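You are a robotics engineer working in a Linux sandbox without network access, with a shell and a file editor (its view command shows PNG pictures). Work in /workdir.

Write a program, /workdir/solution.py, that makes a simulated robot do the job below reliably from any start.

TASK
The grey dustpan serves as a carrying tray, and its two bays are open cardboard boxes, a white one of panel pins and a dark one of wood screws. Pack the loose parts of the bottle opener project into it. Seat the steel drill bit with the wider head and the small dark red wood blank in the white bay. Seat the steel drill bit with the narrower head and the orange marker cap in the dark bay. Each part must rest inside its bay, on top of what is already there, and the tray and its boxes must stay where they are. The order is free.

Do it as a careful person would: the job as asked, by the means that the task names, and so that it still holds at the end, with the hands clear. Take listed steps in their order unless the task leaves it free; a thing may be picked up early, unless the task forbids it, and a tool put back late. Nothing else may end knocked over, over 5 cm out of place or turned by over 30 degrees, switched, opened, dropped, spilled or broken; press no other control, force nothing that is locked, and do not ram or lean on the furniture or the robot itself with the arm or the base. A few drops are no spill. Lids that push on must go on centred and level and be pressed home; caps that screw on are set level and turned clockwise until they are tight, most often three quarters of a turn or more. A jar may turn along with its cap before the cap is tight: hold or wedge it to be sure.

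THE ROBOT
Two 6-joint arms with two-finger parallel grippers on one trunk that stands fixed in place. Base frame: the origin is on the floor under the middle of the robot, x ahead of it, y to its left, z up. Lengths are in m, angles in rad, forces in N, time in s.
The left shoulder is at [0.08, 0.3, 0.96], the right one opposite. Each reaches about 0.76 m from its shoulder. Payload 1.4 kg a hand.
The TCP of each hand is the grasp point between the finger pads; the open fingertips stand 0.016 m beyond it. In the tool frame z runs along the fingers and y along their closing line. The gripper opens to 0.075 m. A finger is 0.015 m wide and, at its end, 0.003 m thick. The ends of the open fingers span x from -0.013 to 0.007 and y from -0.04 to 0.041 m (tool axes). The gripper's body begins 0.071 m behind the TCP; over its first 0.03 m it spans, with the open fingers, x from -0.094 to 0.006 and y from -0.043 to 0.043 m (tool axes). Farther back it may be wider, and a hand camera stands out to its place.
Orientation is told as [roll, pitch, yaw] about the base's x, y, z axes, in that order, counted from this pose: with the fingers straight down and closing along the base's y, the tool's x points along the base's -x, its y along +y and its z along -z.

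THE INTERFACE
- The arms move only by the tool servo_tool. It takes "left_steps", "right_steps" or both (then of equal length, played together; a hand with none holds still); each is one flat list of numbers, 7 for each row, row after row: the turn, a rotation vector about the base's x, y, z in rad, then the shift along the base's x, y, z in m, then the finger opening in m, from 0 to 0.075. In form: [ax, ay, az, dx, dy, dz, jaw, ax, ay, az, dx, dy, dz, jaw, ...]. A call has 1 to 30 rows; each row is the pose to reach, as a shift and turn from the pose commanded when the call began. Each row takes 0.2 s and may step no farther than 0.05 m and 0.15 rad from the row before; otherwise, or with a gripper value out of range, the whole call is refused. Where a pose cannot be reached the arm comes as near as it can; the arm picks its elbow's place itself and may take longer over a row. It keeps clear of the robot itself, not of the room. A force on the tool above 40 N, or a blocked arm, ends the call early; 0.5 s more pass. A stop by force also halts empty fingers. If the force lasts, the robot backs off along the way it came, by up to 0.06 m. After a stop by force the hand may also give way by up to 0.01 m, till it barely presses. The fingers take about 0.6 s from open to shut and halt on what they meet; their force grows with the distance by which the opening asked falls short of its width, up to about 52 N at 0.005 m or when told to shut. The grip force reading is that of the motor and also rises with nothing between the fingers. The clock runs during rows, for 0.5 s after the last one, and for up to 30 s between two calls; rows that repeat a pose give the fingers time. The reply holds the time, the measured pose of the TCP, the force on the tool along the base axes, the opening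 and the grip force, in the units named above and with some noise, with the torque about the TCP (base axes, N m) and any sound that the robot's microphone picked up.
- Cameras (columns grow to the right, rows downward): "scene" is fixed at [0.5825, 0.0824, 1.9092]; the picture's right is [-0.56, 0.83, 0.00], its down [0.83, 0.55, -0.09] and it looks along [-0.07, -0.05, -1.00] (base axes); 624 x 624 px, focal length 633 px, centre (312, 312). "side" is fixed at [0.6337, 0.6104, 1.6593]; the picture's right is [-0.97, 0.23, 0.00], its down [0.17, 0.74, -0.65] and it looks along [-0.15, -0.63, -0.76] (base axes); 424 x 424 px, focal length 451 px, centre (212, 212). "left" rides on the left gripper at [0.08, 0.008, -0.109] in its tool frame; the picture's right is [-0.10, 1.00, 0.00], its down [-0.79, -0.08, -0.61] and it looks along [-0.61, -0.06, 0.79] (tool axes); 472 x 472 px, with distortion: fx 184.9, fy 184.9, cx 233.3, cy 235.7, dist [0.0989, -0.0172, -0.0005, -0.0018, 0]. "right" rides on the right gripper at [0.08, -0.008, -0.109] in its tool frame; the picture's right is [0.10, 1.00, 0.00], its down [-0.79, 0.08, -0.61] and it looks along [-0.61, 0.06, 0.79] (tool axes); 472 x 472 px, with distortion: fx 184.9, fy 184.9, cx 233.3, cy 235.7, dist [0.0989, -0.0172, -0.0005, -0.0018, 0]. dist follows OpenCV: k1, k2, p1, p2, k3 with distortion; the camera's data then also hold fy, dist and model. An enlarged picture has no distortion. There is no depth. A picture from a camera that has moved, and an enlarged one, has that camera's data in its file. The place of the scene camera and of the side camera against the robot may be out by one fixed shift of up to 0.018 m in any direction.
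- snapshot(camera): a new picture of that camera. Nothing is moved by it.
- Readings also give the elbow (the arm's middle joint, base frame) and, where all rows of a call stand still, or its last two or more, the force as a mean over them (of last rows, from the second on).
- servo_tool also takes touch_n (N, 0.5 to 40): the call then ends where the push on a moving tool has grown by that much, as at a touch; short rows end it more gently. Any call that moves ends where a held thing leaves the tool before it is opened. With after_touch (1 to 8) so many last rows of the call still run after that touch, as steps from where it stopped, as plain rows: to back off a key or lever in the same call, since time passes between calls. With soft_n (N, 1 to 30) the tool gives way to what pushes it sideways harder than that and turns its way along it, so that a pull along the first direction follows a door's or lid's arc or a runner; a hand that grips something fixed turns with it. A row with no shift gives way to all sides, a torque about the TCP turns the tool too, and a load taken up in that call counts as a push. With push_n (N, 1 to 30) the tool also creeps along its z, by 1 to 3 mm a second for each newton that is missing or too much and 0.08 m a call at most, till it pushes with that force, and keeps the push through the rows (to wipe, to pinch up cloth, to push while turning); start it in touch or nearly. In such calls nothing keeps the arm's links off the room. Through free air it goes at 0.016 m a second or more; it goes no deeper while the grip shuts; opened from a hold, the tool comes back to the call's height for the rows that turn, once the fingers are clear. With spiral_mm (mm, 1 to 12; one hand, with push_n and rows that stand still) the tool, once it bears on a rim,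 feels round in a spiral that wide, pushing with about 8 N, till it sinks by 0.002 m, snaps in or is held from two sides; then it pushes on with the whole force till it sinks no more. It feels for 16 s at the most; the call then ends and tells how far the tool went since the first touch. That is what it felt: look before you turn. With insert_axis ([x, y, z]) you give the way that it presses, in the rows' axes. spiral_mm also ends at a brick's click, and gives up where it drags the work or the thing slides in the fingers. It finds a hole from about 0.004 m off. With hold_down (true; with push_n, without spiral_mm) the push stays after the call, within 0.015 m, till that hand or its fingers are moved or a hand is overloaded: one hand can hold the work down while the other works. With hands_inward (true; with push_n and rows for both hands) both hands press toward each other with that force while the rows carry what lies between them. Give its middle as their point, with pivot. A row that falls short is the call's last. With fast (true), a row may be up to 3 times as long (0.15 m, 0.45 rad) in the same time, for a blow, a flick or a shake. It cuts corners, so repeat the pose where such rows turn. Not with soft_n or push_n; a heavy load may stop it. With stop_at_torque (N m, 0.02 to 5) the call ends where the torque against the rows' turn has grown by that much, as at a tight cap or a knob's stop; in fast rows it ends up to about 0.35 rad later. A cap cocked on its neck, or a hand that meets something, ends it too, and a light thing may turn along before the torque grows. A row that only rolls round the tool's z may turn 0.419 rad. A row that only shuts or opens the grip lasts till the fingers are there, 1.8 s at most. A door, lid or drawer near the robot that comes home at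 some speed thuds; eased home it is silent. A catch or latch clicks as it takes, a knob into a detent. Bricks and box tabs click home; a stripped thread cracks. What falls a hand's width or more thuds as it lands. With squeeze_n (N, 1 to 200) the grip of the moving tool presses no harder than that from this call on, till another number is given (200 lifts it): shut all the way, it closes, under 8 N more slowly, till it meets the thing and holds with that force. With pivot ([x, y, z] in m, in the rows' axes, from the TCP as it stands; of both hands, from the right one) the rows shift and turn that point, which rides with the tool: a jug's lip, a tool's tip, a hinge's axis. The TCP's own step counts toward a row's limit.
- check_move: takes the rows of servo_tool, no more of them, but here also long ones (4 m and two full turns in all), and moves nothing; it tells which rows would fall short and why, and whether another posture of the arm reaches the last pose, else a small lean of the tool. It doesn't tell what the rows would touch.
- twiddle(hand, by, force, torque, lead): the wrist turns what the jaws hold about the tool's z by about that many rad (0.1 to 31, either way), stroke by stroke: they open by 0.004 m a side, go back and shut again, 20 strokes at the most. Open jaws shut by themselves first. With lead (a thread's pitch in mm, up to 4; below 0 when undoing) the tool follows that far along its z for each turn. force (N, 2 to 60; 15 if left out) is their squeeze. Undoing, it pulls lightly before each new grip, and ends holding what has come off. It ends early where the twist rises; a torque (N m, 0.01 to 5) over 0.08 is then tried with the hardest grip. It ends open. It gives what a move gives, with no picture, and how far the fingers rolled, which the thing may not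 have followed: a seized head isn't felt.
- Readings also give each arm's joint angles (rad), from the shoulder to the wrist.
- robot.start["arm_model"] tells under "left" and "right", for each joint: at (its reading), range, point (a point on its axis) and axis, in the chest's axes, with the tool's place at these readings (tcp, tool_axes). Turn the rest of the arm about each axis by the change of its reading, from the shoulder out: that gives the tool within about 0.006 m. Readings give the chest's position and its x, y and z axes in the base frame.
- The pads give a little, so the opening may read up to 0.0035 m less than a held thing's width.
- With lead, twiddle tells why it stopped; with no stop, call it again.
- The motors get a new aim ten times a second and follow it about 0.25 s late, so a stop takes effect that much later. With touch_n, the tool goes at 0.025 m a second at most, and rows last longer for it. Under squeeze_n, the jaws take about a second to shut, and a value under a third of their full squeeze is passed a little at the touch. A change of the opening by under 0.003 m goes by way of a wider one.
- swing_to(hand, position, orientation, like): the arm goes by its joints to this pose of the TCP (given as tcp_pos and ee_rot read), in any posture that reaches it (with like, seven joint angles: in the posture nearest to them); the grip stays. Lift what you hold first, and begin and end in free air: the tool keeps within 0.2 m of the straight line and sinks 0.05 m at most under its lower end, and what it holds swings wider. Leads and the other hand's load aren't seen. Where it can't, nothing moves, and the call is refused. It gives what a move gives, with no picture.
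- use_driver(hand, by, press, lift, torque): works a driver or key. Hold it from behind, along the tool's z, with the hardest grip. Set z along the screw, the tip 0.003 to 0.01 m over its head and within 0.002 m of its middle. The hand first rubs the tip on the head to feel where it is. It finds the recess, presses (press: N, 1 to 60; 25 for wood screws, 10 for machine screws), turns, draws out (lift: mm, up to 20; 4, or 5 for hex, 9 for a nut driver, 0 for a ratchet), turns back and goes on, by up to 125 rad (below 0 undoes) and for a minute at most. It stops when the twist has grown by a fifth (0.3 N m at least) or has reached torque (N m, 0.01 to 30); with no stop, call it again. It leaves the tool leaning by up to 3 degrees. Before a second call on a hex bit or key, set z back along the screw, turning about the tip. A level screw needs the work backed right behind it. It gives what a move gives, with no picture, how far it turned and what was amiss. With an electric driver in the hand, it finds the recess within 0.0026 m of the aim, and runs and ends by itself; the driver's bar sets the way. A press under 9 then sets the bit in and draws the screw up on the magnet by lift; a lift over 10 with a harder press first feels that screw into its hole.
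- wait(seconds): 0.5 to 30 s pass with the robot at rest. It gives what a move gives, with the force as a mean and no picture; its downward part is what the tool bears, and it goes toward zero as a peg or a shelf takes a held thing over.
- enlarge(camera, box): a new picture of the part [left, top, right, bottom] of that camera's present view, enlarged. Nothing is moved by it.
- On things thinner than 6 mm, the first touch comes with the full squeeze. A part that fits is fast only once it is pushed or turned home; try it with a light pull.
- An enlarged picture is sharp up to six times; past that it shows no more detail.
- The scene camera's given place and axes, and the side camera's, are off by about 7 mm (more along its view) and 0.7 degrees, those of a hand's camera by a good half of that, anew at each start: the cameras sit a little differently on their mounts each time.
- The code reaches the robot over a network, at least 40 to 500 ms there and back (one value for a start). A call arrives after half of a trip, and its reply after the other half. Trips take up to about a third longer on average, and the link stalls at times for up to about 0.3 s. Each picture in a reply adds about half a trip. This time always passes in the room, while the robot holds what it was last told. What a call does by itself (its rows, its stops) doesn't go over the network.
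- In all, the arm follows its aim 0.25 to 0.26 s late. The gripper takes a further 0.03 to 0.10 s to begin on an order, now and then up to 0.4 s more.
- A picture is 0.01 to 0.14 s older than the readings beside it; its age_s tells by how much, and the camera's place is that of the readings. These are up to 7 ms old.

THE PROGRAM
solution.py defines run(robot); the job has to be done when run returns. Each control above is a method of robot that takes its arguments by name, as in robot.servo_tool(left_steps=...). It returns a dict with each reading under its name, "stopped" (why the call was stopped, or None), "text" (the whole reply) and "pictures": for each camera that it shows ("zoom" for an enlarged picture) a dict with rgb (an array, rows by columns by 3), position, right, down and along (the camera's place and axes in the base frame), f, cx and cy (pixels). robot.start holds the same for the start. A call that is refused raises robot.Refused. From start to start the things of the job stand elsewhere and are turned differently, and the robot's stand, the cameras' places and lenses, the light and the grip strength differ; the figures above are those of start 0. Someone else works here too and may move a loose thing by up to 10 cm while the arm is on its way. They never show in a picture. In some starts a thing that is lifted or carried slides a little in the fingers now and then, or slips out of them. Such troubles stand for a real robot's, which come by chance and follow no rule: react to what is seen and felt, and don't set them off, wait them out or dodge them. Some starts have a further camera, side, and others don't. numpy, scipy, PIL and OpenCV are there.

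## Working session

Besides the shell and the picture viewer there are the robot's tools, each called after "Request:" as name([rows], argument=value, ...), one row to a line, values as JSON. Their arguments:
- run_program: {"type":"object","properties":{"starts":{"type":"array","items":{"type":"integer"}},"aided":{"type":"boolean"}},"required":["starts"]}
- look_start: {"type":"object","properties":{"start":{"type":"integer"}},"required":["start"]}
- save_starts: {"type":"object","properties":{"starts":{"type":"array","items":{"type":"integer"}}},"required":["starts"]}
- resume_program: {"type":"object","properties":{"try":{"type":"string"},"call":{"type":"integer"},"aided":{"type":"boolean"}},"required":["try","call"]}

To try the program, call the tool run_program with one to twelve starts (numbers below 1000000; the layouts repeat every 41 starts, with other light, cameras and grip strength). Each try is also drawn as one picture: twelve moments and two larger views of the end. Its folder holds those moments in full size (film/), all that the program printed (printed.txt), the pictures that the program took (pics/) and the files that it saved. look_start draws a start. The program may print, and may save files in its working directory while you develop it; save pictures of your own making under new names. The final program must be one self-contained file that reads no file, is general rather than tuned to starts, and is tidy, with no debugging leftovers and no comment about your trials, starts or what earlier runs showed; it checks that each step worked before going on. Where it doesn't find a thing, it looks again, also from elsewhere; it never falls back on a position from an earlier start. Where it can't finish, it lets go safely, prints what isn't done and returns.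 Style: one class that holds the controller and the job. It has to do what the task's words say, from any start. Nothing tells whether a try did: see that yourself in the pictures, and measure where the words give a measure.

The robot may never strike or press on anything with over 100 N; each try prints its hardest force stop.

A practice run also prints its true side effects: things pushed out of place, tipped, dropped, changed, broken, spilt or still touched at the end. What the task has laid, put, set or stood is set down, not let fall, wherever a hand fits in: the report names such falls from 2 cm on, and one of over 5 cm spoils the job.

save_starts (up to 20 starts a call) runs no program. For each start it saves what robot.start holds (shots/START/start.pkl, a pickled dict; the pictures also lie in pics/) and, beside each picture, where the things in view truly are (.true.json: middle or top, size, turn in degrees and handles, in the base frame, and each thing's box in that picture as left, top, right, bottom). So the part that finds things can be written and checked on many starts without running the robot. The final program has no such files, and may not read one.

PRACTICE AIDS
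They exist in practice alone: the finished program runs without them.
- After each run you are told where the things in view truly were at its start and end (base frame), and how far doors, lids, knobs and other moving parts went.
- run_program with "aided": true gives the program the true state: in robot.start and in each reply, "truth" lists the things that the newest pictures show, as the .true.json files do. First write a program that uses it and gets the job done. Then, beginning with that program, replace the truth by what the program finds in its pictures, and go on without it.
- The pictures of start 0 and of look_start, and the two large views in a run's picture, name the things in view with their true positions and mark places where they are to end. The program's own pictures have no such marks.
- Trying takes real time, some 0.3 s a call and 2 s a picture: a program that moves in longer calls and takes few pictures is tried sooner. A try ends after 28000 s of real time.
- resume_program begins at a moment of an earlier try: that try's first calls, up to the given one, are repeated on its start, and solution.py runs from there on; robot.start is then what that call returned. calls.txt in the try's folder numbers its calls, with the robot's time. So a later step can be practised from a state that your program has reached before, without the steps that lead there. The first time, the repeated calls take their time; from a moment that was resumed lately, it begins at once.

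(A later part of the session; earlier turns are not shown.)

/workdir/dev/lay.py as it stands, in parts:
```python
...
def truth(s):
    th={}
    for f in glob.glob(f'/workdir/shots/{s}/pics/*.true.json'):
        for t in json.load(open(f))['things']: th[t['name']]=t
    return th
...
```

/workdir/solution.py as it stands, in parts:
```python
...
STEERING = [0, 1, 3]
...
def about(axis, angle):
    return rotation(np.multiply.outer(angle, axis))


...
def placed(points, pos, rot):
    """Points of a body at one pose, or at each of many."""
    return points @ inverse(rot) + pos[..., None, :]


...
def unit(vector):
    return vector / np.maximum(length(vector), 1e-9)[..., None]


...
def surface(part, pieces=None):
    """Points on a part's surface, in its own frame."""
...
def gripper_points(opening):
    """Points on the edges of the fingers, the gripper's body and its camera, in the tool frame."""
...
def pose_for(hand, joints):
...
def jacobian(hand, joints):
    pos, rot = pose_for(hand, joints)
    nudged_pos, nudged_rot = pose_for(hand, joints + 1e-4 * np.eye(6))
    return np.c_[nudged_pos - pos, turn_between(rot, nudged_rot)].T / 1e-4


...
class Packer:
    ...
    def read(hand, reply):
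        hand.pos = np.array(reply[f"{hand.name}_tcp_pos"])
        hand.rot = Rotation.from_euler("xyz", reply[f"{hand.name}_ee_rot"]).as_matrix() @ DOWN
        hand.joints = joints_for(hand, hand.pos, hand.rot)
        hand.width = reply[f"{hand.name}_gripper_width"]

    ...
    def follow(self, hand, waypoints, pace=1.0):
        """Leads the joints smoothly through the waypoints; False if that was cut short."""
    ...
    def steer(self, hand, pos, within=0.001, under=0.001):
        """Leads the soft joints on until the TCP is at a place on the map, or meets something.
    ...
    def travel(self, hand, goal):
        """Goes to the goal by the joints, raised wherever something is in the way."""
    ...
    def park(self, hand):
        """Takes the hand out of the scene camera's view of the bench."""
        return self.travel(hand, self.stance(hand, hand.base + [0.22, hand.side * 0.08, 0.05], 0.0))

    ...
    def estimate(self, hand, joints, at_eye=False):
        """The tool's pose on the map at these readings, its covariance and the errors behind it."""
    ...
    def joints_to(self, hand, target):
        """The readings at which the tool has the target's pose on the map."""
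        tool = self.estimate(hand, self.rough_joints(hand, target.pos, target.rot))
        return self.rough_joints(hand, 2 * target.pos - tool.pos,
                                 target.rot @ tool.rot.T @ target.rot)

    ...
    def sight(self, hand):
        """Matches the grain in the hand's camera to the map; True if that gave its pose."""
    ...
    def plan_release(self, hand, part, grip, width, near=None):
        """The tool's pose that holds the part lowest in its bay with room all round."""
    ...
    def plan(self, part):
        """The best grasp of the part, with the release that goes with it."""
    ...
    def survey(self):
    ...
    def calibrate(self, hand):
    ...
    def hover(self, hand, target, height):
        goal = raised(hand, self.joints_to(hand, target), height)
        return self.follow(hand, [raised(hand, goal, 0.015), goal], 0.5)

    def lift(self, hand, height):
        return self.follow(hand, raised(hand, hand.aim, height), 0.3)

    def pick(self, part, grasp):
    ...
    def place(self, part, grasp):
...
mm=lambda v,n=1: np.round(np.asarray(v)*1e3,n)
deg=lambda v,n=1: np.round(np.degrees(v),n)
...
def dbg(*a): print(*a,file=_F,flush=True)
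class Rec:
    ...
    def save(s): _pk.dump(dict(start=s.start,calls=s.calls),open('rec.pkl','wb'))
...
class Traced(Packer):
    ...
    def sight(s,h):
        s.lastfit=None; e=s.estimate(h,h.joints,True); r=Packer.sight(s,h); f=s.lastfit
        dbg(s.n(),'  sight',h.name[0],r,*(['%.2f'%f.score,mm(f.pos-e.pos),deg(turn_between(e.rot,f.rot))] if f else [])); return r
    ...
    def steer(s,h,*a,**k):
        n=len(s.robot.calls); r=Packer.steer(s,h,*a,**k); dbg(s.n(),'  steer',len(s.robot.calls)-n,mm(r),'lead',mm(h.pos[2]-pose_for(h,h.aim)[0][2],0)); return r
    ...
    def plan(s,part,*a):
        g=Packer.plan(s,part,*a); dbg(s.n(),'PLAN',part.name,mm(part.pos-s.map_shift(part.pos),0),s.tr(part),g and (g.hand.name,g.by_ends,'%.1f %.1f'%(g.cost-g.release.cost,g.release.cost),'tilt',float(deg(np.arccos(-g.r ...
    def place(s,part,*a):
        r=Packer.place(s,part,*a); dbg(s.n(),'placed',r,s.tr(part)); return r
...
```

```bash
cd /workdir && cat dev/src/e_plan.py dev/src/f_job.py; cat dev/rec.py dev/trace.py dev/mk.sh dev/ed.py dev/load.py dev/replay.py dev/show.py
```

```text
    # ------------------------------------------------------------------ planning

    def obstacles(self, without=None):
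        """All that stands on the bench, as blocks; the bench's own may be all but touched."""
        bench = Record(pos=BENCH * Z, rot=np.eye(3))
        blocks = [block(bench, [-2, -2, -0.5], [2, 2, -0.002]), *self.clutter]
        if self.tray is None:
            return blocks + [block(bench, [-2, -2, -0.5], [2, 2, 0.065])]
        (a, b), high = TRAY_HALF + 0.002, RIM - BENCH
        blocks += [block(self.tray, [-a, -b, -0.1], [a, b, 0.001]),
                   block(self.tray, [-a - 0.003, -b, 0], [-a + 0.020, b, high + 0.002]),
                   block(self.tray, [-a - 0.135, -0.016, 0], [-a + 0.010, 0.016, high + 0.009])]
        for side in (-1, 1):
            slope = Record(pos=self.tray.pos + self.tray.rot @ [-0.06, side * b, high],
                           rot=self.tray.rot @ about(Y, np.arctan2(high - 0.005, a + 0.06)))
            blocks += [block(self.tray, [-a, side * b, 0], [-0.06, side * (b - 0.007), high]),
                       block(slope, [0, 0, 0], [0.175, -side * 0.007, -0.06])]
        for bay in self.bays.values():
            (a, b), (c, d) = bay.half, BOX_HALF
            blocks.append(block(bay, [-c, -d, -0.1], [c, d, FILL - RIM]))
            for side in (-1, 1):
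                blocks += [block(bay, [side * a, -d, -high], [side * c, d, 0]),
                           block(bay, [-c, side * b, -high], [c, side * d, 0])]
        for part in self.parts:
            if part is not without and part.pos is not None:
                blocks += [block(part, [start, -half, -half], [end, half, half])
                           for start, end, half in part.pieces[:2]]
        return blocks

    def obstacles_near(self, pos, without):
        return [solid for solid in self.obstacles(without)
                if clearance(pos * [1, 1, 0] + BENCH * Z, [solid], 0.2) < 0.2]

    def pose_cost(self, hand, pos, rot, opening, blocks):
        """What speaks against each of many tool poses: strained joints and lack of room."""
        used = strain(self.rough_joints(hand, pos, rot))
        cost = over(used, -1.0) ** 2 + 60 * over(used, 0.0) ** 2
        points = gripper_points(opening)
        possible = used < 1.5
        room = clearance(placed(points, pos[possible], rot[possible]), blocks, 0.015)
        lack = (0.003 + 0.035 * length(points - FINGERTIP * Z) - room).max(axis=1)
        cost[possible] += (over(lack, 0.0) / 0.0015) ** 2 + (over(lack, 0.0025) / 0.0005) ** 2
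        return np.where(possible, np.minimum(cost, 3000), cost + 3000)

    def grasps(self, hand, part):
        """The best few ways to take the part, across its axis or by its ends."""
        blocks = self.obstacles_near(part.pos, part)
        tail, _, half = part.pieces[0]
        floor = placed(surface(part), part.pos, part.rot)[:, 2].min()
        found = []
        for quarter in range(4):
            by_ends = quarter % 2
            flat = by_ends or part.square
            width = -2 * tail if by_ends else 2 * half
            opening = width + 0.016
            if opening > JAW_OPEN:
                continue
            places = np.linspace(-0.004, 0.004, 3) * part.square if by_ends else \
                np.linspace(*part.hold, 7)
            place, lean, slant = (values.ravel() for values in np.meshgrid(
                np.unique(places), [0.0] if flat else np.radians(np.arange(-30, 31, 5)),
                np.radians(np.arange(-56, 57, 4))))
            rot = part.rot @ about(Z, quarter * np.pi / 2) @ about(X, lean) @ about(Y, slant) @ DOWN
            middle = part.pos + np.outer(place, part.rot[:, by_ends])
            tips = gripper_points(opening)
            tips = tips[tips[:, 2] == FINGERTIP]
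            lowest = placed(tips, middle, rot)[..., 2].min(axis=1)
            depth = np.maximum((floor + 0.001 - lowest) / -rot[:, 2, 2], 0.003)
            bite = (FINGERTIP - depth) * np.cos(slant) + 0.004 * np.abs(np.sin(slant)) + flat * half
            pos = middle - depth[:, None] * rot[..., 2]
            cost = (self.pose_cost(hand, pos, rot, opening, blocks)
                    + (over(0.006, bite) / 0.001) ** 2 + (lean / 0.4) ** 2 + (slant / 0.7) ** 2
                    + ((place - part.balance) / 0.014) ** 2 + 2 * by_ends)
            for group in np.unique(np.round(slant / 0.45)):
                best = np.argmin(cost + 1e6 * (np.round(slant / 0.45) != group))
                found.append(Record(hand=hand, pos=pos[best], rot=rot[best], cost=cost[best],
                                    width=width, opening=opening, by_ends=by_ends))
        return sorted(found, key=lambda grasp: grasp.cost)[:5]

    def plan_release(self, hand, part, grip, width, near=None):
        """The tool's pose that holds the part lowest in its bay with room all round."""
        bay = self.bays[part.bay]
        blocks = self.obstacles_near(bay.pos, part)
        skin = surface(part)
        rest = placed(part.balance * X[None], *resting_pose(part, 0, 0, 0, FILL))[0, 2]
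        reach = -part.pieces[0][0]

        def poses(trial):
            yaw, pitch, spin = trial[..., 3:].T
            pos = bay.pos + trial[..., :3] @ bay.rot.T
            rot = bay.rot @ about(Z, yaw) @ about(Y, pitch) @ about(X, spin)
            return (pos, rot), (pos - rot @ grip[1].T @ grip[0], rot @ grip[1].T)

        def margin(points):
            return (bay.half - np.abs(((points - bay.pos) @ bay.rot)[..., :2])).min(axis=(1, 2))

        def cost(trial):
            (pos, rot), tool = poses(trial)
            yaw, pitch, spin = trial[:, 3:].T
            points = placed(skin, pos, rot)
            level = bay.rot @ about(Z, yaw)
            stretch = np.sign(pitch) * reach * (np.cos(pitch) - 1)
            fallen = placed(skin, pos + stretch[:, None] * level[..., 0], level)
            drop = pos[:, 2] + part.balance * rot[:, 2, 0] - rest
            return (self.pose_cost(hand, *tool, width + LET_GO, blocks)
                    + (over(0.0, clearance(points, blocks, 0.001).min(axis=1)) / 0.001) ** 2
                    + (over(0.006, margin(points)) / 0.0012) ** 2
                    + (over(0.003, margin(fallen)) / 0.002) ** 2
                    + (drop / 0.007) ** 2 + (pitch / 0.5) ** 2 + part.square * np.sin(2 * spin) ** 2)

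        spread = np.array([0.006, 0.006, 0.006, 0.15, 0.2, 0.2])
        if near is None:
            rng = np.random.default_rng(0)
            seeds = rng.uniform(-1, 1, (3000, 6)) * [0.004, 0.008, 0.008, 0.5, 0.7, 1.3]
            seeds[::2, 3] += np.pi
            easy = strain(self.rough_joints(hand, *poses(seeds)[1]))
            seeds = seeds[np.argsort(over(easy, 0.0), kind="stable")[:400]]
            place, least = search(cost, seeds[np.argsort(cost(seeds))[:20]], spread, 160, 12)
        else:
            place, least = search(cost, near.place, spread / 2, 200, 16)
        pos, rot = poses(place)[1]
        return Record(pos=pos, rot=rot, place=place, cost=least)

    def plan(self, part):
        """The best grasp of the part, with the release that goes with it."""
        best = None
        for rank, hand in enumerate(sorted(self.hands, key=lambda h: length(h.base - part.pos))):
            for grasp in self.grasps(hand, part):
                if best and grasp.cost + 8 * rank > best.cost:
                    break
                grasp.release = self.plan_release(hand, part, grip_of(part, grasp), grasp.width)
                grasp.cost += grasp.release.cost
                if best is None or grasp.cost < best.cost:
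                    best = grasp
        return best

    # ------------------------------------------------------------------ the job

    def survey(self):
        for hand in self.hands:
            self.park(hand)
        view = self.snapshot("scene")
        self.tray = self.find_tray(view)
        close = self.close_up(self.tray.pos, 0.14)
        self.bays = self.find_bays(close)
        for x, y in ((-0.03, 0.24), (-0.03, -0.24), (0.17, 0.22), (0.17, -0.22), (0.22, 0.0),
                     (0.03, 0.44), (0.0, -0.44)):
            self.learn_grain(self.close_up(self.tray.pos + [x, y, 0], 0.14))
        for part in self.parts:
            guess = self.spot_part(part, view, self.likeness(part, view))[0]
            close = self.close_up(np.r_[guess[:2], BENCH], 0.09)
            found = self.fit_resting(part, close, guess)
            part.pos, part.rot = found.pos, found.rot
        self.find_clutter(view)

    def calibrate(self, hand):
        spot = self.tray.pos + [-0.06, hand.side * 0.24, 0.11]
        self.travel(hand, self.stance(hand, spot, 1.3 * hand.side))
        self.find_eye(hand)
        self.sight(hand)
        for roll in (0.0, -1.3):
            self.travel(hand, self.stance(hand, spot, roll * hand.side))
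            self.sight(hand)

    def hover(self, hand, target, height):
        goal = raised(hand, self.joints_to(hand, target), height)
        return self.follow(hand, [raised(hand, goal, 0.015), goal], 0.5)

    def lift(self, hand, height):
        return self.follow(hand, raised(hand, hand.aim, height), 0.3)

    def pick(self, part, grasp):
        hand = grasp.hand
        self.set_jaw(hand, grasp.opening)
        self.travel(hand, raised(hand, self.joints_to(hand, grasp), 0.055))
        self.sight(hand)
        self.hover(hand, grasp, 0.04)
        self.steer(hand, grasp.pos + 0.03 * Z, under=0.004)
        self.sight(hand)
        self.steer(hand, grasp.pos)
        self.set_jaw(hand, 0.0)
        self.sight(hand)
        pos, rot = grip_of(part, self.estimate(hand, hand.joints))
        part.grip = pos * [1, 0, 1], rot
        hand.load = part
        self.lift(hand, 0.05)

    def place(self, part, grasp):
        hand = grasp.hand
        release = self.plan_release(hand, part, part.grip, grasp.width, grasp.release)
        points = np.vstack([gripper_points(grasp.width), placed(surface(part), *part.grip)])
        above = RIM - placed(points, release.pos, release.rot)[:, 2].min()
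        self.travel(hand, raised(hand, self.joints_to(hand, release), above + 0.02))
        self.sight(hand)
        self.finger_view(hand, 0.07)
        self.close_up(release.pos + above * Z, 0.09)
        self.hover(hand, release, above + 0.015)
        self.steer(hand, release.pos + (above + 0.005) * Z, under=0.003)
        self.sight(hand)
        self.steer(hand, release.pos)
        self.finger_view(hand, 0.07)
        self.close_up(release.pos, 0.09)
        self.set_jaw(hand, grasp.width + LET_GO)
        hand.load = None
        self.lift(hand, above + 0.03)
        self.sight(hand)
        pos, rot = release.pos + release.rot @ part.grip[0], release.rot @ part.grip[1]
        part.pos, part.rot = resting_pose(part, *pos[:2], np.arctan2(rot[1, 0], rot[0, 0]), FILL)

    def run(self):
        self.survey()
        for hand in self.hands:
            self.calibrate(hand)
            self.park(hand)
        for part in self.parts:
            grasp = self.plan(part)
            self.pick(part, grasp)
            self.place(part, grasp)
            self.park(grasp.hand)
            self.snapshot("scene")
            self.close_up(self.bays[part.bay].pos, 0.09)


import pickle as _pk, time as _time, traceback as _tb
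np.set_printoptions(suppress=True,linewidth=200)
mm=lambda v,n=1: np.round(np.asarray(v)*1e3,n)
deg=lambda v,n=1: np.round(np.degrees(v),n)
_F=open('dbg.txt','w')
def dbg(*a): print(*a,file=_F,flush=True)
class Rec:
    def __init__(s,robot): s._r=robot; s.start=robot.start; s.Refused=robot.Refused; s.calls=[]; s.truth={t['name']:t for t in robot.start.get('truth') or []}; s.last=robot.start
    def __getattr__(s,name):
        def f(**kw):
            r=getattr(s._r,name)(**kw); s.calls.append((name,kw,{k:v for k,v in r.items() if k!='text'}))
            for t in r.get('truth') or []: s.truth[t['name']]=t
            if name=='servo_tool':
                s.last=r
                if r['stopped'] or any('reach' in k or 'sound' in k or 'hear' in k for k in r): dbg('   !!',len(s.calls),r['stopped'],{k:v for k,v in r.items() if 'reach' in k or 'sound' in k or 'hear' in k})
            return r
        return f
    def save(s): _pk.dump(dict(start=s.start,calls=s.calls),open('rec.pkl','wb'))
NAMES={'wide':'35 mm Forstner bit','wood':'red hardwood blank','narr':'20 mm Forstner bit','mark':'orange marker cap'}
class Traced(Packer):
    def tr(s,part):
        t=s.robot.truth.get(NAMES[part.name[:4]]); return t and (t['centre'],t['tilt'])
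    def n(s): return '#%d'%len(s.robot.calls)
    def match_grain(s,*a): s.lastfit=Packer.match_grain(s,*a); return s.lastfit
    def sight(s,h):
        s.lastfit=None; e=s.estimate(h,h.joints,True); r=Packer.sight(s,h); f=s.lastfit
        dbg(s.n(),'  sight',h.name[0],r,*(['%.2f'%f.score,mm(f.pos-e.pos),deg(turn_between(e.rot,f.rot))] if f else [])); return r
    def find_eye(s,h):
        e=h.eye; r=Packer.find_eye(s,h); dbg(s.n(),'eye',r,mm(h.eye-e)); return r
    def steer(s,h,*a,**k):
        n=len(s.robot.calls); r=Packer.steer(s,h,*a,**k); dbg(s.n(),'  steer',len(s.robot.calls)-n,mm(r),'lead',mm(h.pos[2]-pose_for(h,h.aim)[0][2],0)); return r
    def set_jaw(s,h,w):
        p=h.pos; r=Packer.set_jaw(s,h,w); dbg(s.n(),'  jaw',mm(w),mm(h.width),'moved',mm(h.pos-p)); return r
    def plan(s,part,*a):
        g=Packer.plan(s,part,*a); dbg(s.n(),'PLAN',part.name,mm(part.pos-s.map_shift(part.pos),0),s.tr(part),g and (g.hand.name,g.by_ends,'%.1f %.1f'%(g.cost-g.release.cost,g.release.cost),'tilt',float(deg(np.arccos(-g.rot[2,2]),0)),mm(g.release.place[:3],0).tolist(),deg(g.release.place[3:],0).tolist())); return g
    def place(s,part,*a):
        r=Packer.place(s,part,*a); dbg(s.n(),'placed',r,s.tr(part)); return r
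def run(robot):
    R=Rec(robot); t=_time.process_time()
    try: Traced(R).run()
    finally: R.save(); dbg('cpu',_time.process_time()-t)
#!/bin/sh
cd /workdir; cat dev/src/*.py dev/rec.py "$@" > solution.py
import re
def rep(f,a,b):
    p='/workdir/dev/src/'+f; s=open(p).read(); assert s.count(a)==1,(f,s.count(a),a[:60]); open(p,'w').write(s.replace(a,b))
def fn(f,name,new):
    "replace a whole function or method"
    p='/workdir/dev/src/'+f; s=open(p).read()
    m=re.search(r'^( *)(@staticmethod\n *)?def '+name+r'\(.*\n(?:(?:\1 .*|)\n)*',s,re.M); assert m,name
    old=m.group(0); tail=old[len(old.rstrip('\n')):]
    open(p,'w').write(s[:m.start()]+(new.strip('\n')+tail if new.strip() else '')+s[m.end():])
import glob,pickle,sys,time
exec(compile(''.join(open(f).read() for f in sorted(glob.glob('/workdir/dev/src/*.py'))),'/workdir/dev/all.py','exec'))
open('/workdir/dev/all.py','w').write(''.join(open(f).read() for f in sorted(glob.glob('/workdir/dev/src/*.py'))))
np.set_printoptions(suppress=True,linewidth=200)
mm=lambda v,n=1: np.round(np.asarray(v)*1e3,n)
deg=lambda v,n=1: np.round(np.degrees(v),n)
# replays a recorded try through that try's own program; hook(p, k, name, kw, reply) is called before each reply is returned
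import pickle,sys,os,glob,numpy as np
def replay(tag,hook,src=None):
    d=glob.glob(f'/workdir/runs/*{tag}')[0]; D=pickle.load(open(d+'/rec.pkl','rb')); os.makedirs('/tmp/fake',exist_ok=True); os.chdir('/tmp/fake')
    G={}; exec(compile(open(src or d+'/solution.py').read(),src or d+'/solution.py','exec'),G)
    class End(BaseException): pass
    class R:
        start=D['start']; k=0
        class Refused(Exception): pass
        def __getattr__(s,n):
            def f(**kw):
                if s.k>=len(D['calls']): raise End
                c=D['calls'][s.k]; s.k+=1
                if c[0]!=n: print('diverged at',s.k); raise End
                if hook(G,P,s.k,*c): raise End
                return c[2]
            return f
    P=G['Traced'](G['Rec'](R()))
    try: P.run()
    except End: pass
    os.chdir('/workdir'); return G,P,D
import pickle,sys,cv2,numpy as np,glob
D=pickle.load(open(glob.glob(f'/workdir/runs/*{sys.argv[1]}/rec.pkl')[0],'rb')); n=int(sys.argv[2]); sz=int(sys.argv[3]); ims=[]
for k in map(int,sys.argv[4:]):
    while not D['calls'][k-1][2].get('pictures'): k+=1
    im=cv2.resize(list(D['calls'][k-1][2]['pictures'].values())[0]['rgb'][...,::-1],(sz,sz),interpolation=cv2.INTER_AREA); cv2.putText(im,str(k),(4,16),0,.5,(0,255,0)); ims.append(im)
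while len(ims)%n: ims.append(ims[0]*0)
cv2.imwrite('/workdir/dev/t.png',np.vstack([np.hstack(ims[i:i+n]) for i in range(0,len(ims),n)]))
```

```bash
cd /workdir && ls runs && ls runs/010_start2 && cat runs/010_start2/dbg.txt && cat dev/t7.py dev/fake.py dev/lay.py && cat shots/2/pics/*scene*.true.json | head -c 3500
```

```text
002_start0
003_start4
004_start2
004_start3
004_start4
005_start2
005_start8
006_start1
006_start11
006_start13
006_start17
006_start6
006_start7
006_start8
006_start9
007_start1
007_start2
007_start4
008_start2
008_start4
009_start4
010_start2
calls.txt
dbg.txt
film
film.png
pics
printed.txt
rec.pkl
solution.py
#17   jaw 10.0 9.7 moved [ 0.6 -1.5 -1.6]
#19   jaw 75.0 74.9 moved [0.2 0.1 0. ]
#20 eye True [-5.2 -0.6  6.3]
#21   sight l True 0.88 [-10.8  10.    2.7] [-1.4 -2.2  6. ]
#23   sight l True 0.87 [ 0.6 -1.8 -0.3] [-0.3  0.2  0. ]
#25   sight l True 0.91 [-0.6 -0.9 -0.7] [0.2 0.5 0.1]
#28   jaw 10.0 10.1 moved [ 0.4  0.2 -0.1]
#30   jaw 75.0 74.9 moved [0.  0.1 0. ]
#31 eye True [-3.9  4.3  1.1]
#32   sight r True 0.87 [ 6.2 -3.4 -0.4] [-1.  -1.   3.3]
#34   sight r True 0.90 [1.6 1.9 0.2] [0.3 0.  0.1]
#36   sight r True 0.92 [ 0.   1.1 -0.1] [0.3 0.4 0. ]
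#37 PLAN wide drill bit [541. 203. 913.] ([0.538, 0.208, 0.912], 99) ('left', 0, '0.4 2.4', 'tilt', 10.0, [0.0, -2.0, -15.0], [-10.0, 5.0, -23.0])
#38   jaw 26.0 26.0 moved [-0.6 -0.2 -1. ]
#40   sight l True 0.88 [-0.3  0.9 -0.1] [0.3 0.1 0.1]
#42   steer 1 [-0.8 -0.2 -3.5] lead 5.0
#43   sight l True 0.86 [0.1 0.1 0.2] [ 0.1 -0.  -0. ]
#47   steer 4 [0.2 0.6 1.3] lead 5.0
#48   jaw 0.0 8.7 moved [0.  0.3 0. ]
#49   sight l True 0.86 [0.1 0.4 0.1] [ 0.  -0.1  0. ]
#52   sight l True 0.89 [-2.6  4.9 -1.1] [ 0.3  0.4 -0.6]
#57   steer 2 [ 0.1  0.6 -1.1] lead -3.0
#58   sight l True 0.89 [-0.2  3.1  1.2] [-0.3  0.3 -0.5]
#66   steer 8 [ -2.2   1.2 -14.8] lead 27.0
#69   jaw 16.0 16.0 moved [ -6.7   3.5 -15.1]
#71   sight l True 0.88 [-0.2  1.   0.7] [-0.1  0.  -0.3]
#71 placed None ([0.569, 0.044, 0.943], 63)
#74 PLAN wood blank [511. 309. 911.] ([0.507, 0.314, 0.91], 0) ('left', 0, '1.3 5.7', 'tilt', 40.0, [-13.0, -0.0, -10.0], [35.0, -5.0, -6.0])
#75   jaw 37.6 37.8 moved [-0.7  1.1  0.4]
#77   sight l True 0.86 [-1.1 -0.1  1.3] [-0.3 -0.5 -0.1]
#80   steer 2 [0.4 0.  3.2] lead 3.0
#81   sight l True 0.81 [ 0.  -0.8  0.1] [-0.1 -0.1 -0.2]
#84   steer 3 [-0.8  0.5 -0.1] lead 4.0
#85   jaw 0.0 21.5 moved [ 0.1 -0.3  0. ]
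#86   sight l True 0.83 [-0.1  0.6 -0.2] [-0.1 -0.  -0.1]
#89   sight l True 0.86 [-1.8  3.3 -0.9] [-0.3 -0.1 -1.1]
#93   steer 1 [-0.6  0.1 -2.8] lead 4.0
#94   sight l True 0.86 [-1.4  3.   0.3] [-0.5 -0.2 -1. ]
#97   steer 3 [ -1.   -0.6 -19.7] lead 28.0
#100   jaw 27.6 27.6 moved [ -0.5  -0.4 -16. ]
#102   sight l True 0.86 [-1.4  1.7 -0.3] [-0.4  0.1 -0.9]
#102 placed None ([0.581, 0.032, 0.927], 20)
#105 PLAN narrow drill bit [ 585. -186.  909.] ([0.583, -0.181, 0.908], 94) ('right', 0, '0.7 9.9', 'tilt', 24.0, [-0.0, 1.0, -15.0], [204.0, -13.0, 23.0])
#106   jaw 26.0 25.8 moved [-1.  -0.1 -0.5]
#108   sight r True 0.87 [-1.  -0.5 -1. ] [ 0.  -0.   0.2]
#110   steer 1 [-0.6 -0.4 -3.9] lead 6.0
#111   sight r True 0.87 [-0.3 -0.8 -0.1] [0.  0.1 0.1]
#114   steer 3 [-0.6  0.3 -0.3] lead 6.0
#115   jaw 0.0 8.4 moved [-0.1  1.4 -0.5]
#116   sight r True 0.90 [-0.6  1.  -0.1] [-0.1  0.1 -0.1]
#119   sight r True 0.92 [-1.   3.  -1.4] [-0.4  0.5 -0.2]
#126   steer 4 [-0.5 -0.4 -2.1] lead 4.0
#127   sight r True 0.92 [-0.2  3.2 -0.5] [-0.2  0.1  0.1]
#130   steer 3 [ 0.5  0.  -0.4] lead 4.0
#133   jaw 16.0 16.3 moved [0.3 0.1 0. ]
#135   sight r True 0.92 [-0.4  0.3 -0.4] [-0.  -0.   0.2]
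#135 placed None ([0.568, -0.064, 0.914], 94)
#138 PLAN marker cap [ 474. -211.  908.] ([0.471, -0.206, 0.906], 90) ('right', 0, '1.1 4.1', 'tilt', 16.0, [-6.0, 0.0, -16.0], [6.0, -1.0, -19.0])
#139   jaw 29.6 29.3 moved [-0.7 -0.7  0.1]
#141   sight r True 0.91 [-0.2 -1.6  1.6] [ 0.1 -0.2 -0.1]
#143   steer 1 [-0.5  0.7 -3.6] lead 5.0
#144   sight r True 0.89 [-0.1 -0.8  0.4] [ 0.  -0.  -0.1]
#151   steer 7 [ 0.9 -0.   1.2] lead 4.0
#152   jaw 0.0 12.7 moved [ 0.4  0.  -0.1]
#153   sight r True 0.83 [0.1 1.  0.2] [-0.2 -0.2  0. ]
#156   sight r True 0.93 [-0.4 -1.4 -0.1] [-0.1  0.  -0.1]
#162   steer 3 [-0.9 -0.4 -1.5] lead 8.0
#163   sight r True 0.93 [-0.1 -0.7 -0. ] [-0.  -0.   0.1]
#168   steer 5 [ 0.2 -0.4  4.1] lead 1.0
#171   jaw 19.6 19.8 moved [ 0.4 -0.1  1.6]
#173   sight r True 0.93 [-0.9  0.5 -1.1] [0.  0.1 0.3]
#173 placed None ([0.584, -0.067, 0.922], 68)
cpu 37.224748048
from replay import *
def hook(G,p,k,n,kw,r):
    mm=G['mm']; T={t['name']:t for t in r.get('truth') or []}
    for h in p.hands:
        if h.load and G['NAMES'][h.load.name[:4]] in T:
            t=T[G['NAMES'][h.load.name[:4]]]; e=p.estimate(h,h.joints); c=e.pos+e.rot@h.load.grip[0]
            print(k,h.load.name[:4],'est-true',mm(c-p.map_shift(c)-t['centre']),'true',t['centre'],t['tilt'],'read-true',mm(h.pos+h.rot@h.load.grip[0]-t['centre']),'sd',mm(np.sqrt(np.diag(p.sightings[-1].noise))))
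    if k in (37,170): print({n:(mm(b.pos-p.map_shift(b.pos)),mm(b.half)) for n,b in p.bays.items()},mm(p.map_error),[mm(h.bias,0) for h in p.hands])
replay(sys.argv[1],hook)
# crude offline stand-in for the robot, to catch plain coding errors
import pickle,sys,os,numpy as np,cv2
from scipy.spatial.transform import Rotation as Ro
os.makedirs('/tmp/fake',exist_ok=True); D=pickle.load(open(f'/workdir/runs/006_start{sys.argv[1] if len(sys.argv)>1 else 1}/log.pkl','rb')); os.chdir('/tmp/fake')
G={}; exec(compile(open('/workdir/solution.py').read(),'/workdir/solution.py','exec'),G)
L=D['log']; S=L[0]['pic']; K=3; sv=G['view_of'](S); n=S['rgb'].shape[0]
def rays(p,n):
    u,v=np.meshgrid(np.arange(n)+.5,np.arange(n)+.5); return np.array(p['along'])+((u-p['cx'])/p['f'])[...,None]*p['right']+((v-p['cy'])/p['f'])[...,None]*p['down']
BIG=dict(S,f=S['f']*K,cx=S['cx']*K,cy=S['cy']*K); P=(sv.pos+rays(BIG,n*K)).astype('f'); im=cv2.resize(sv.rgb,None,fx=K,fy=K)
for e in L[1:6]:
    v=G['view_of'](e['pic']); uv=G['project'](v,P); m=(uv.min(-1)>1)&(uv.max(-1)<n-2); im[m]=G['sample'](v.rgb,uv[m])
BIG['rgb']=im; BV=G['view_of'](BIG); del P
class Fake:
    class Refused(Exception): pass
    def __init__(s):
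        s.start=D['start']; s.r={k:v for k,v in s.start.items() if k!='pictures'}; s.m={}
        for h in('left','right'): p,R=s.pose(h); v=G['view_of'](s.start['pictures'][h]); s.m[h]=((v.pos-p)@R,R.T@v.rot)
    def pose(s,h): return np.array(s.r[h+'_tcp_pos']),Ro.from_euler('xyz',s.r[h+'_ee_rot']).as_matrix()@G['DOWN']
    def servo_tool(s,**kw):
        for h in('left','right'):
            if h+'_steps' in kw:
                a=np.reshape(kw[h+'_steps'],(-1,7)); d=np.diff(np.vstack([np.zeros(7),a]),axis=0); Q=Ro.from_rotvec(np.vstack([np.zeros(3),a[:,:3]]))
                assert len(a)<=30 and np.linalg.norm(d[:,3:6],axis=1).max()<.05 and (Q[1:]*Q[:-1].inv()).magnitude().max()<.15
                p,R=s.pose(h); s.r[h+'_tcp_pos']=list(p+a[-1,3:6]); s.r[h+'_ee_rot']=list(Ro.from_matrix(Q[-1].as_matrix()@R@G['DOWN']).as_euler('xyz')); s.r[h+'_gripper_width']=a[-1,6] or G.get('FAKE_W',[.01])[0]
        return dict(s.r)
    def pic(s,c,box=None):
        p=dict(s.start['pictures'][c]); n=p['rgb'].shape[0]; p.pop('dist',None); p.pop('fy',None)
        if c in s.m: a,R=s.pose(c); p['position']=a+R@s.m[c][0]; p['right'],p['down'],p['along']=(R@s.m[c][1]).T
        if box: k=n/(box[2]-box[0]); p.update(f=p['f']*k,cx=(p['cx']-box[0])*k,cy=(p['cy']-box[1])*k)
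        e=np.array(p['position']); p['rgb']=G['sample'](BV.rgb,G['project'](BV,e+G['to_level'](e,rays(p,n)))).astype('u1'); return p
    def snapshot(s,camera): return dict(pictures={camera:s.pic(camera)},stopped=None)
    def enlarge(s,camera,box): return dict(pictures={'zoom':s.pic(camera,box)},stopped=None)
G['run'](Fake()); print(open('dbg.txt').read()[-int(os.environ.get('N',600)):] if os.path.exists('dbg.txt') else '')
import json,glob,numpy as np
def truth(s):
    th={}
    for f in glob.glob(f'/workdir/shots/{s}/pics/*.true.json'):
        for t in json.load(open(f))['things']: th[t['name']]=t
    return th
if __name__=='__main__':
  for s in range(20):
    T=truth(s); w=np.array(T['box of panel pins']['centre']); b=T['red hardwood blank']; c=np.array(b['centre'])
    print(s,w[:2],np.round(c-w,3)[:2],b['yaw'],'r %.3f'%np.hypot(c[0]-.06,c[1]-.3),end=' | ' if s%2==0 else '\n')
{"time_s": 0.0, "things": [{"name": "35 mm Forstner bit", "centre": [0.538, 0.208, 0.912], "size": [0.035, 0.035, 0.091], "yaw": -90.0, "tilt": 99, "foot_top_z": [0.884, 0.94], "box": [165, 298, 211, 350]}, {"name": "box of panel pins", "centre": [0.57, 0.05, 0.93], "size": [0.112, 0.072, 0.052], "yaw": -90.0, "tilt": 0, "foot_top_z": [0.903, 0.956], "box": [259, 265, 332, 322]}, {"name": "red hardwood blank", "centre": [0.507, 0.314, 0.91], "size": [0.056, 0.022, 0.021], "yaw": 59.0, "tilt": 0, "foot_top_z": [0.9, 0.921], "box": [99, 324, 141, 358]}, {"name": "20 mm Forstner bit", "centre": [0.583, -0.181, 0.908], "size": [0.02, 0.02, 0.091], "yaw": -90.0, "tilt": 94, "foot_top_z": [0.893, 0.923], "box": [433, 265, 449, 318]}, {"name": "box of wood screws", "centre": [0.57, -0.063, 0.93], "size": [0.112, 0.072, 0.052], "yaw": -90.0, "tilt": 0, "foot_top_z": [0.903, 0.956], "box": [333, 266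, 407, 321]}, {"name": "orange marker cap", "centre": [0.471, -0.206, 0.906], "size": [0.016, 0.014, 0.052], "yaw": 0.0, "tilt": 90, "foot_top_z": [0.897, 0.916], "box": [449, 353, 486, 363]}, {"name": "black marker cap", "centre": [0.532, -0.374, 0.907], "size": [0.016, 0.014, 0.052], "yaw": -167.0, "tilt": 90, "foot_top_z": [0.897, 0.916], "box": [554, 310, 589, 325]}, {"name": "black marker", "centre": [0.546, -0.432, 0.906], "size": [0.012, 0.012, 0.128], "yaw": -167.0, "tilt": 90, "foot_top_z": [0.898, 0.914], "box": [587, 301, 624, 318]}, {"name": "wax tin", "centre": [0.582, 0.45, 0.916], "size": [0.08, 0.08, 0.033], "yaw": -90.0, "tilt": 0, "foot_top_z": [0.9, 0.933], "box": [16, 287, 65, 324]}, {"name": "wax tin lid", "centre": [0.582, 0.45, 0.931], "size": [0.087, 0.085, 0.01], "yaw": -90.0, "tilt": 0, "foot_top_z": [0.926, 0.936], "box": [2, 266, 61, 319]}, {"name": "top tool unit drawer", "centre": [0.659, -0.31, 0.779], "handles": [[0.414, -0.31, 0.797]], "moves": "slides", "axis": [-1.0, 0.0, 0.0], "now": 0.0, "shut_open": [0.0, 0.475], "box": [342, 395, 505, 419]}, {"name": "dustpan", "centre": [0.532, -0.001, 0.932], "size": [0.343, 0.245, 0.064], "yaw": 0.0, "tilt": 0, "foot_top_z": [0.9, 0.964], "handles": [[0.414, -0.001, 0.949]], "box": [247, 228, 416, 423]}, {"name": "right finish cupboard door", "centre": [0.461, 0.171, 0.511], "handles": [[0.414, 0.294, 0.747]], "moves": "turns", "axis": [0.0, 0.0, 1.0], "pivot": [0.452, 0.001, 0.509], "now": 0.0, "shut_open": [0.0, 108.0], "box": [155, 398, 327, 479]}, {"name": "second tool unit drawer", "centre": [0.659, -0.31, 0.635], "handles": [[0.414, -0.31, 0.653]], "moves": "slides", "axis": [-1.0, 0.0, 0.0], "now": 0.0, "shut_open": [0.0, 0.475], "box": [331, 404, 532, 441]}]}
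```

View /workdir/start0/pics/000_scene.png

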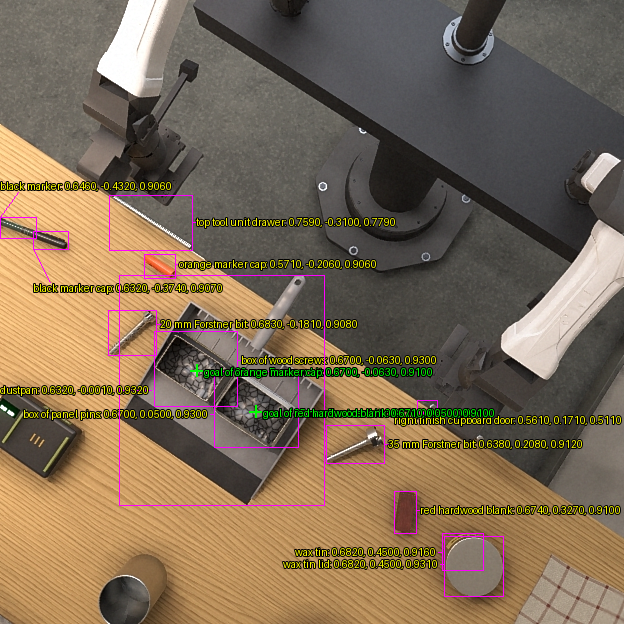

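```bash
cd /workdir && python dev/show.py 010_start2 3 472 52 53 58 89 90 94 119 120 127 && cp dev/t.png dev/t_a.png
```

```text
(no output)
```

View /workdir/dev/t_a.png

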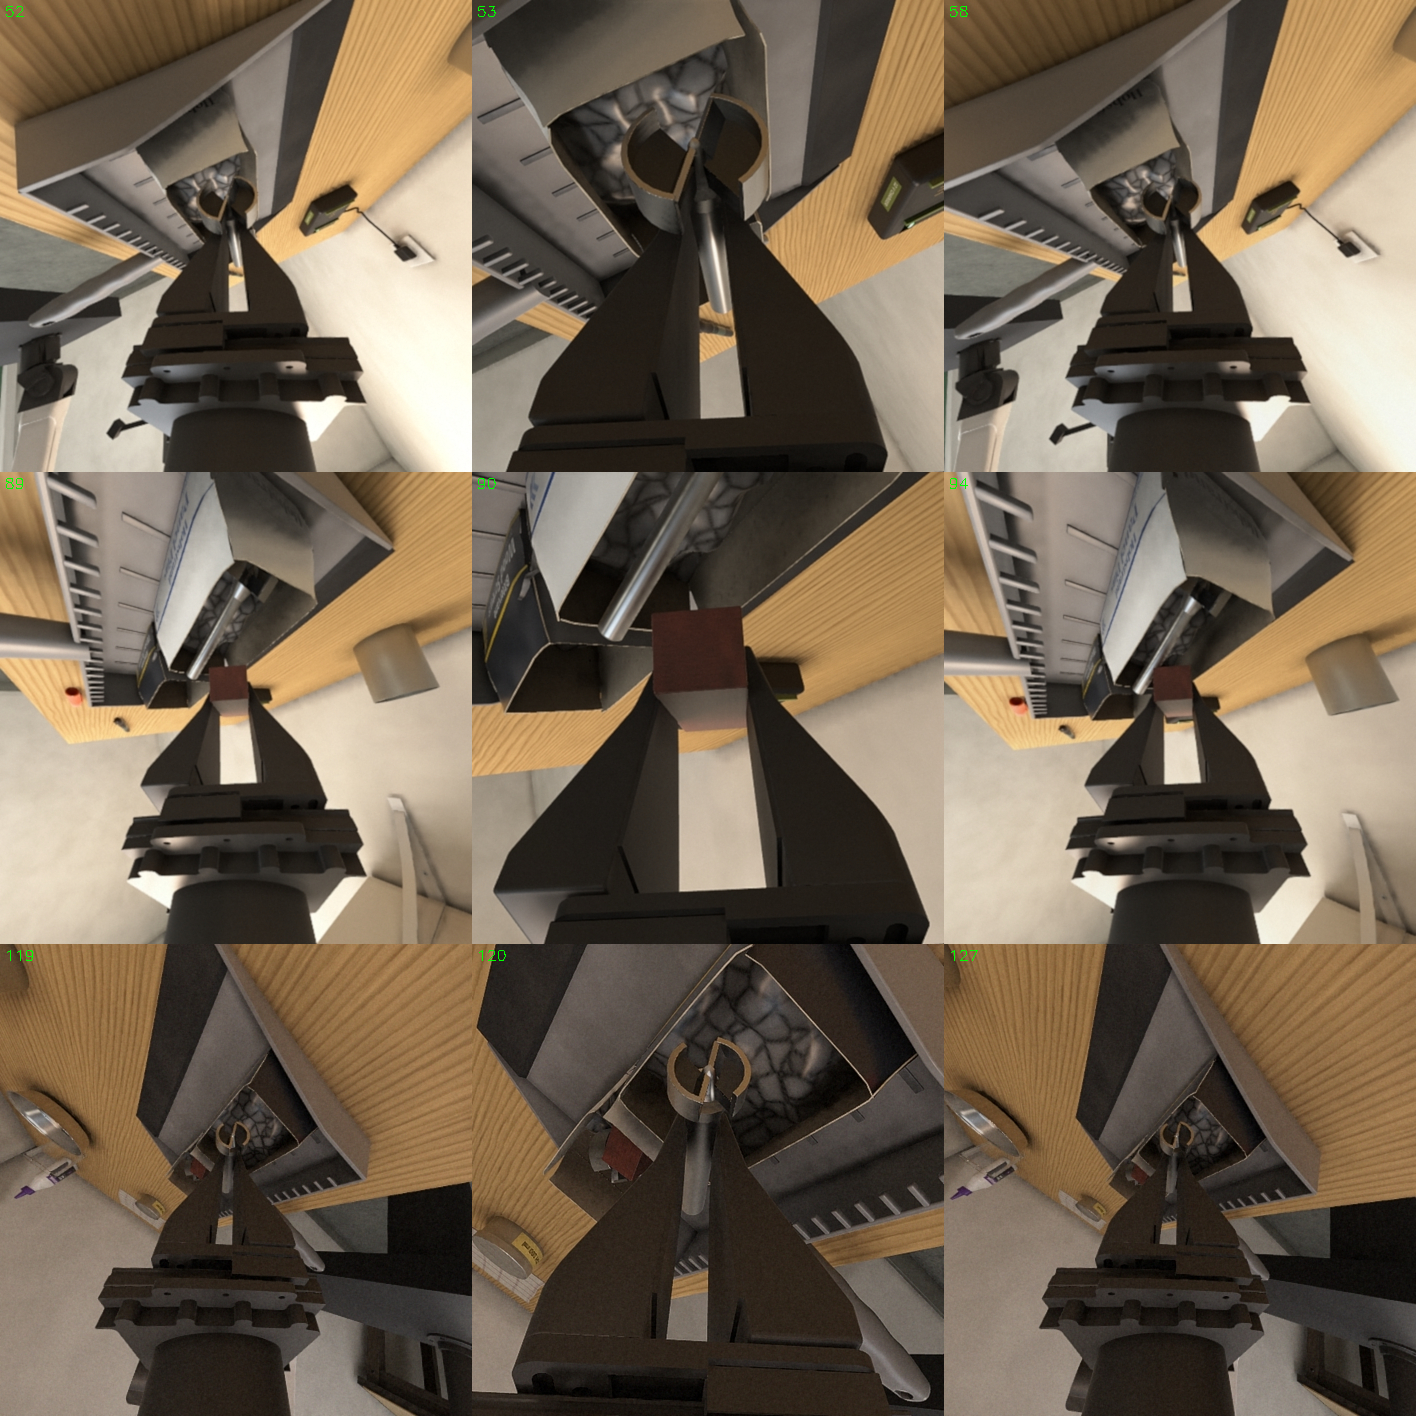

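```bash
cd /workdir && python dev/show.py 010_start2 2 624 4 73 137 175 && cp dev/t.png dev/t_a.png; python - <<'E'
import pickle
D=pickle.load(open('/workdir/runs/010_start2/rec.pkl','rb'))
for c,p in D['start']['pictures'].items(): print(c,p['position'],p['along'],p['f'],p['rgb'].shape)
E
```

```text
scene [0.1089 0.0371 1.8457] [ 0.4161 -0.0043 -0.9093] 677.0 (624, 624, 3)
right [ 0.2267 -0.3106  0.9938] [ 0.6116  0.054  -0.7894] 184.9 (472, 472, 3)
left [0.2249 0.3102 0.9943] [ 0.6086 -0.0669 -0.7906] 184.9 (472, 472, 3)
side [0.6762 0.6202 1.5908] [-0.3028 -0.6554 -0.6919] 486.2 (424, 424, 3)
```

View /workdir/dev/t_a.png

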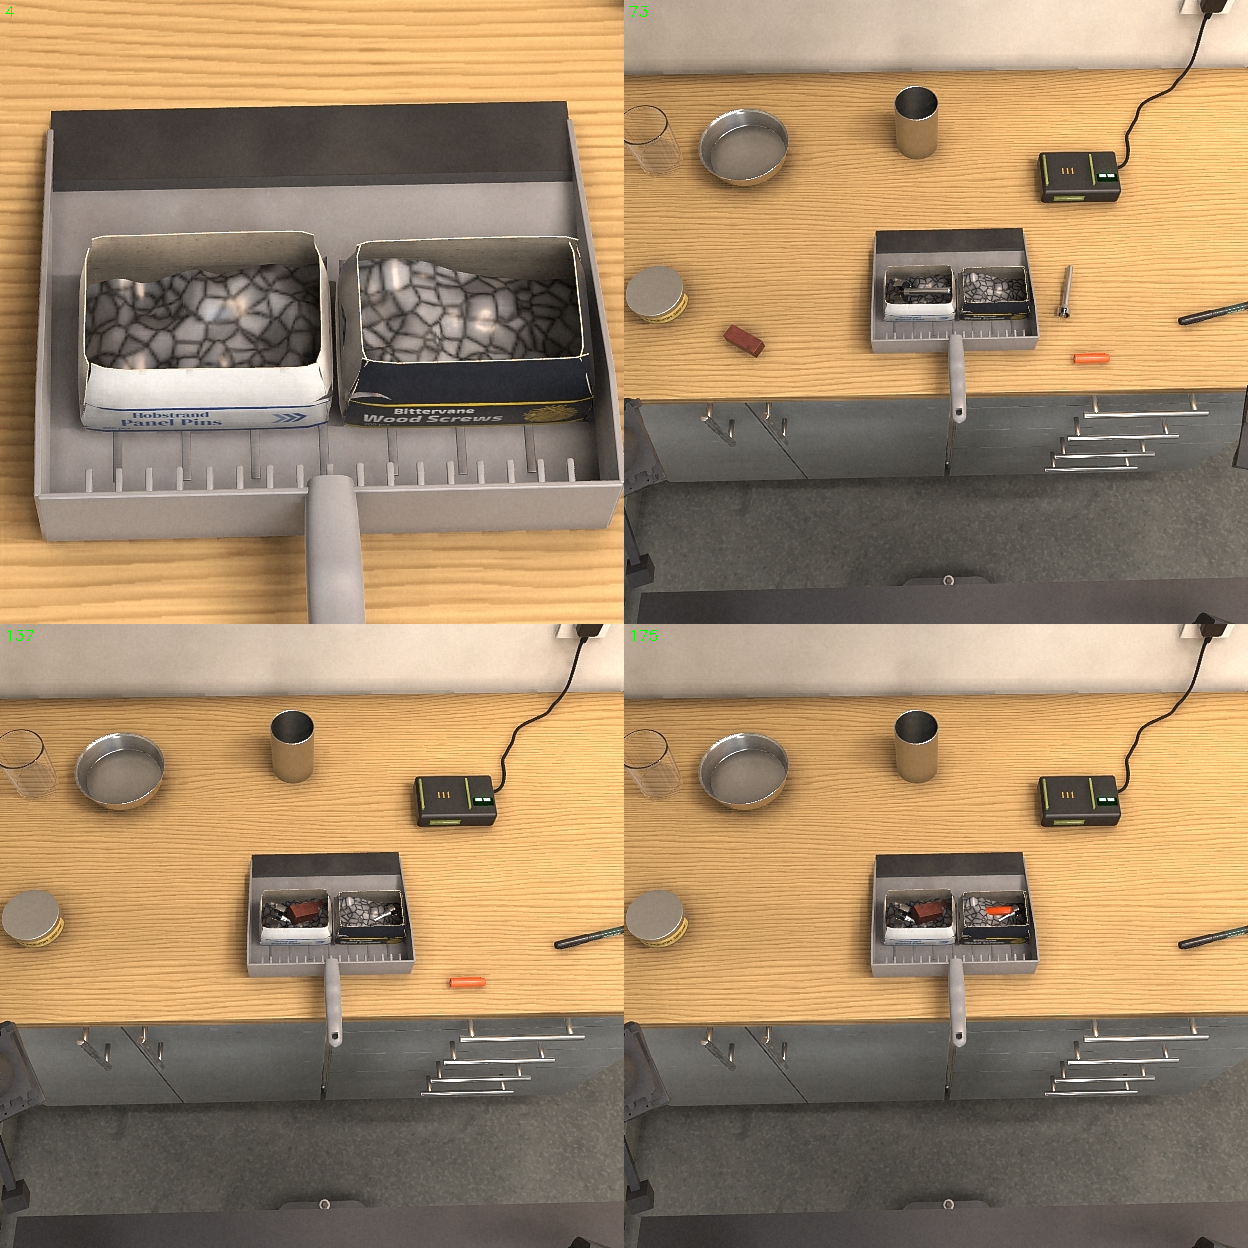

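```bash
cd /workdir && python dev/lay.py; cat runs/010_start2/printed.txt | head -20
```

```text
0 [0.67 0.05] [0.004 0.277] 24.0 r 0.615 | 1 [ 0.62 -0.05] [-0.023  0.243] 71.0 r 0.548
2 [0.57 0.05] [-0.063  0.264] 59.0 r 0.447 | 3 [0.52 0.1 ] [0.178 0.168] 26.0 r 0.639
4 [0.62 0.  ] [-0.037  0.267] 76.0 r 0.524 | 5 [0.62 0.  ] [0.028 0.305] -131.0 r 0.588
6 [0.62 0.05] [0.057 0.305] -24.0 r 0.619 | 7 [ 0.67 -0.05] [-0.115  0.153] -64.0 r 0.533
8 [0.52 0.1 ] [0.142 0.13 ] 90.0 r 0.606 | 9 [0.57 0.05] [0.081 0.162] 118.0 r 0.598
10 [0.57 0.05] [0.12  0.182] 2.0 r 0.634 | 11 [0.62 0.  ] [-0.013  0.264] 62.0 r 0.548
12 [ 0.62 -0.05] [0.106 0.288] 179.0 r 0.669 | 13 [0.57 0.05] [0.134 0.124] 176.0 r 0.656
14 [ 0.57 -0.05] [-0.027  0.301] -148.0 r 0.485 | 15 [0.62 0.  ] [0.148 0.184] -76.0 r 0.717
16 [0.62 0.  ] [0.064 0.258] 111.0 r 0.625 | 17 [ 0.57 -0.05] [0.127 0.189] -112.0 r 0.657
18 [0.62 0.  ] [0.094 0.274] -14.0 r 0.655 | 19 [0.62 0.  ] [0.113 0.13 ] -80.0 r 0.694
```

```bash
cd /workdir && cat > dev/p1.py <<'E'
class Probe(Packer):
    def run(s):
        s.survey(); h=s.hands[1]; s.calibrate(h); s.park(h)
        part=s.parts[3]; g=s.plan(part); s.pick(part,g)
        rel=s.plan_release(h,part,part.grip,g.width,g.release)
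        skin=np.vstack([placed(surface(part),*part.grip),gripper_points(h.width)]); ns=len(surface(part))
        def state():
            s.robot.wait(seconds=0.5)
            e=s.estimate(h,h.joints); c=np.array(s.robot.truth['orange marker cap']['centre'])
            return c,placed(skin,c-e.rot@part.grip[0],e.rot),e.pos+e.rot@part.grip[0]-c
        def push(d,name,tag):
            a=h.aim.copy(); a[STEERING]+=np.linalg.solve(jacobian(h,h.joints)[:3,STEERING],d); back=h.aim.copy()
            s.follow(h,a,0.15); c,P,err=state(); B=s.robot.truth[name]; b=np.array(B['centre'])*[1,1,0]
            u=unit(np.array(d)); m=np.flatnonzero(P[:,2]<.956+(u[2]<0)); 
            if len(m):
                i=m[np.argmax(P[m]@u)]
                dbg(name[7:12],tag,np.round(u).astype(int),'centre',mm(c-b,0),'extreme',mm(P[i]-b),'cap' if i<ns else 'fing','lead',mm((pose_for(h,h.aim)[0]-h.pos)@u,0),'box',B['centre'],B['yaw'],'err',mm(err,0))
            s.follow(h,back,0.3)
        for key,name in(('dark','box of wood screws'),('white','box of panel pins')):
            bay=s.bays[key]; part.bay=key
            rel=s.plan_release(h,part,part.grip,g.width,g.release)
            spin=rel.place[5]; R=bay.rot@about(Z,np.round(rel.place[3]/np.pi)*np.pi)@about(X,spin); rot=R@part.grip[1].T
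            at=lambda x,y,z: Record(pos=np.r_[bay.pos[:2]+[x,y],z]-rot@part.grip[0],rot=rot)
            s.travel(h,s.joints_to(h,at(0,0,.99))); s.sight(h); s.hover(h,at(0,0,.975),0); s.sight(h)
            dbg(key,'spin',deg(spin),'bay',mm(bay.pos-np.array(s.robot.truth[name]['centre'])),mm(bay.half),'err',mm(state()[2]))
            for z in(.954,.942,.93):
                s.steer(h,at(0,0,z).pos)
                for d in([0,.04,0],[0,-.04,0],[.04,0,0],[-.035,0,0]):
                    push(d,name,z); s.steer(h,at(0,0,z).pos,0.002)
            s.steer(h,at(0,0,.925).pos); push([0,0,-.035],name,'floor')
            s.lift(h,.07)
            for x,y in((0,.05),(0,-.05),(.031,0),(-.031,0)):
                s.hover(h,at(x,y,.98),0); s.steer(h,at(x,y,.975).pos); push([0,0,-.03],name,'top')
            s.lift(h,.03)
def run(robot):
    R=Rec(robot)
    try: Probe(R).run()
    finally: R.save()
E
dev/mk.sh dev/p1.py; python -c "import ast;ast.parse(open('/workdir/solution.py').read())"
```

```text
(no output)
```

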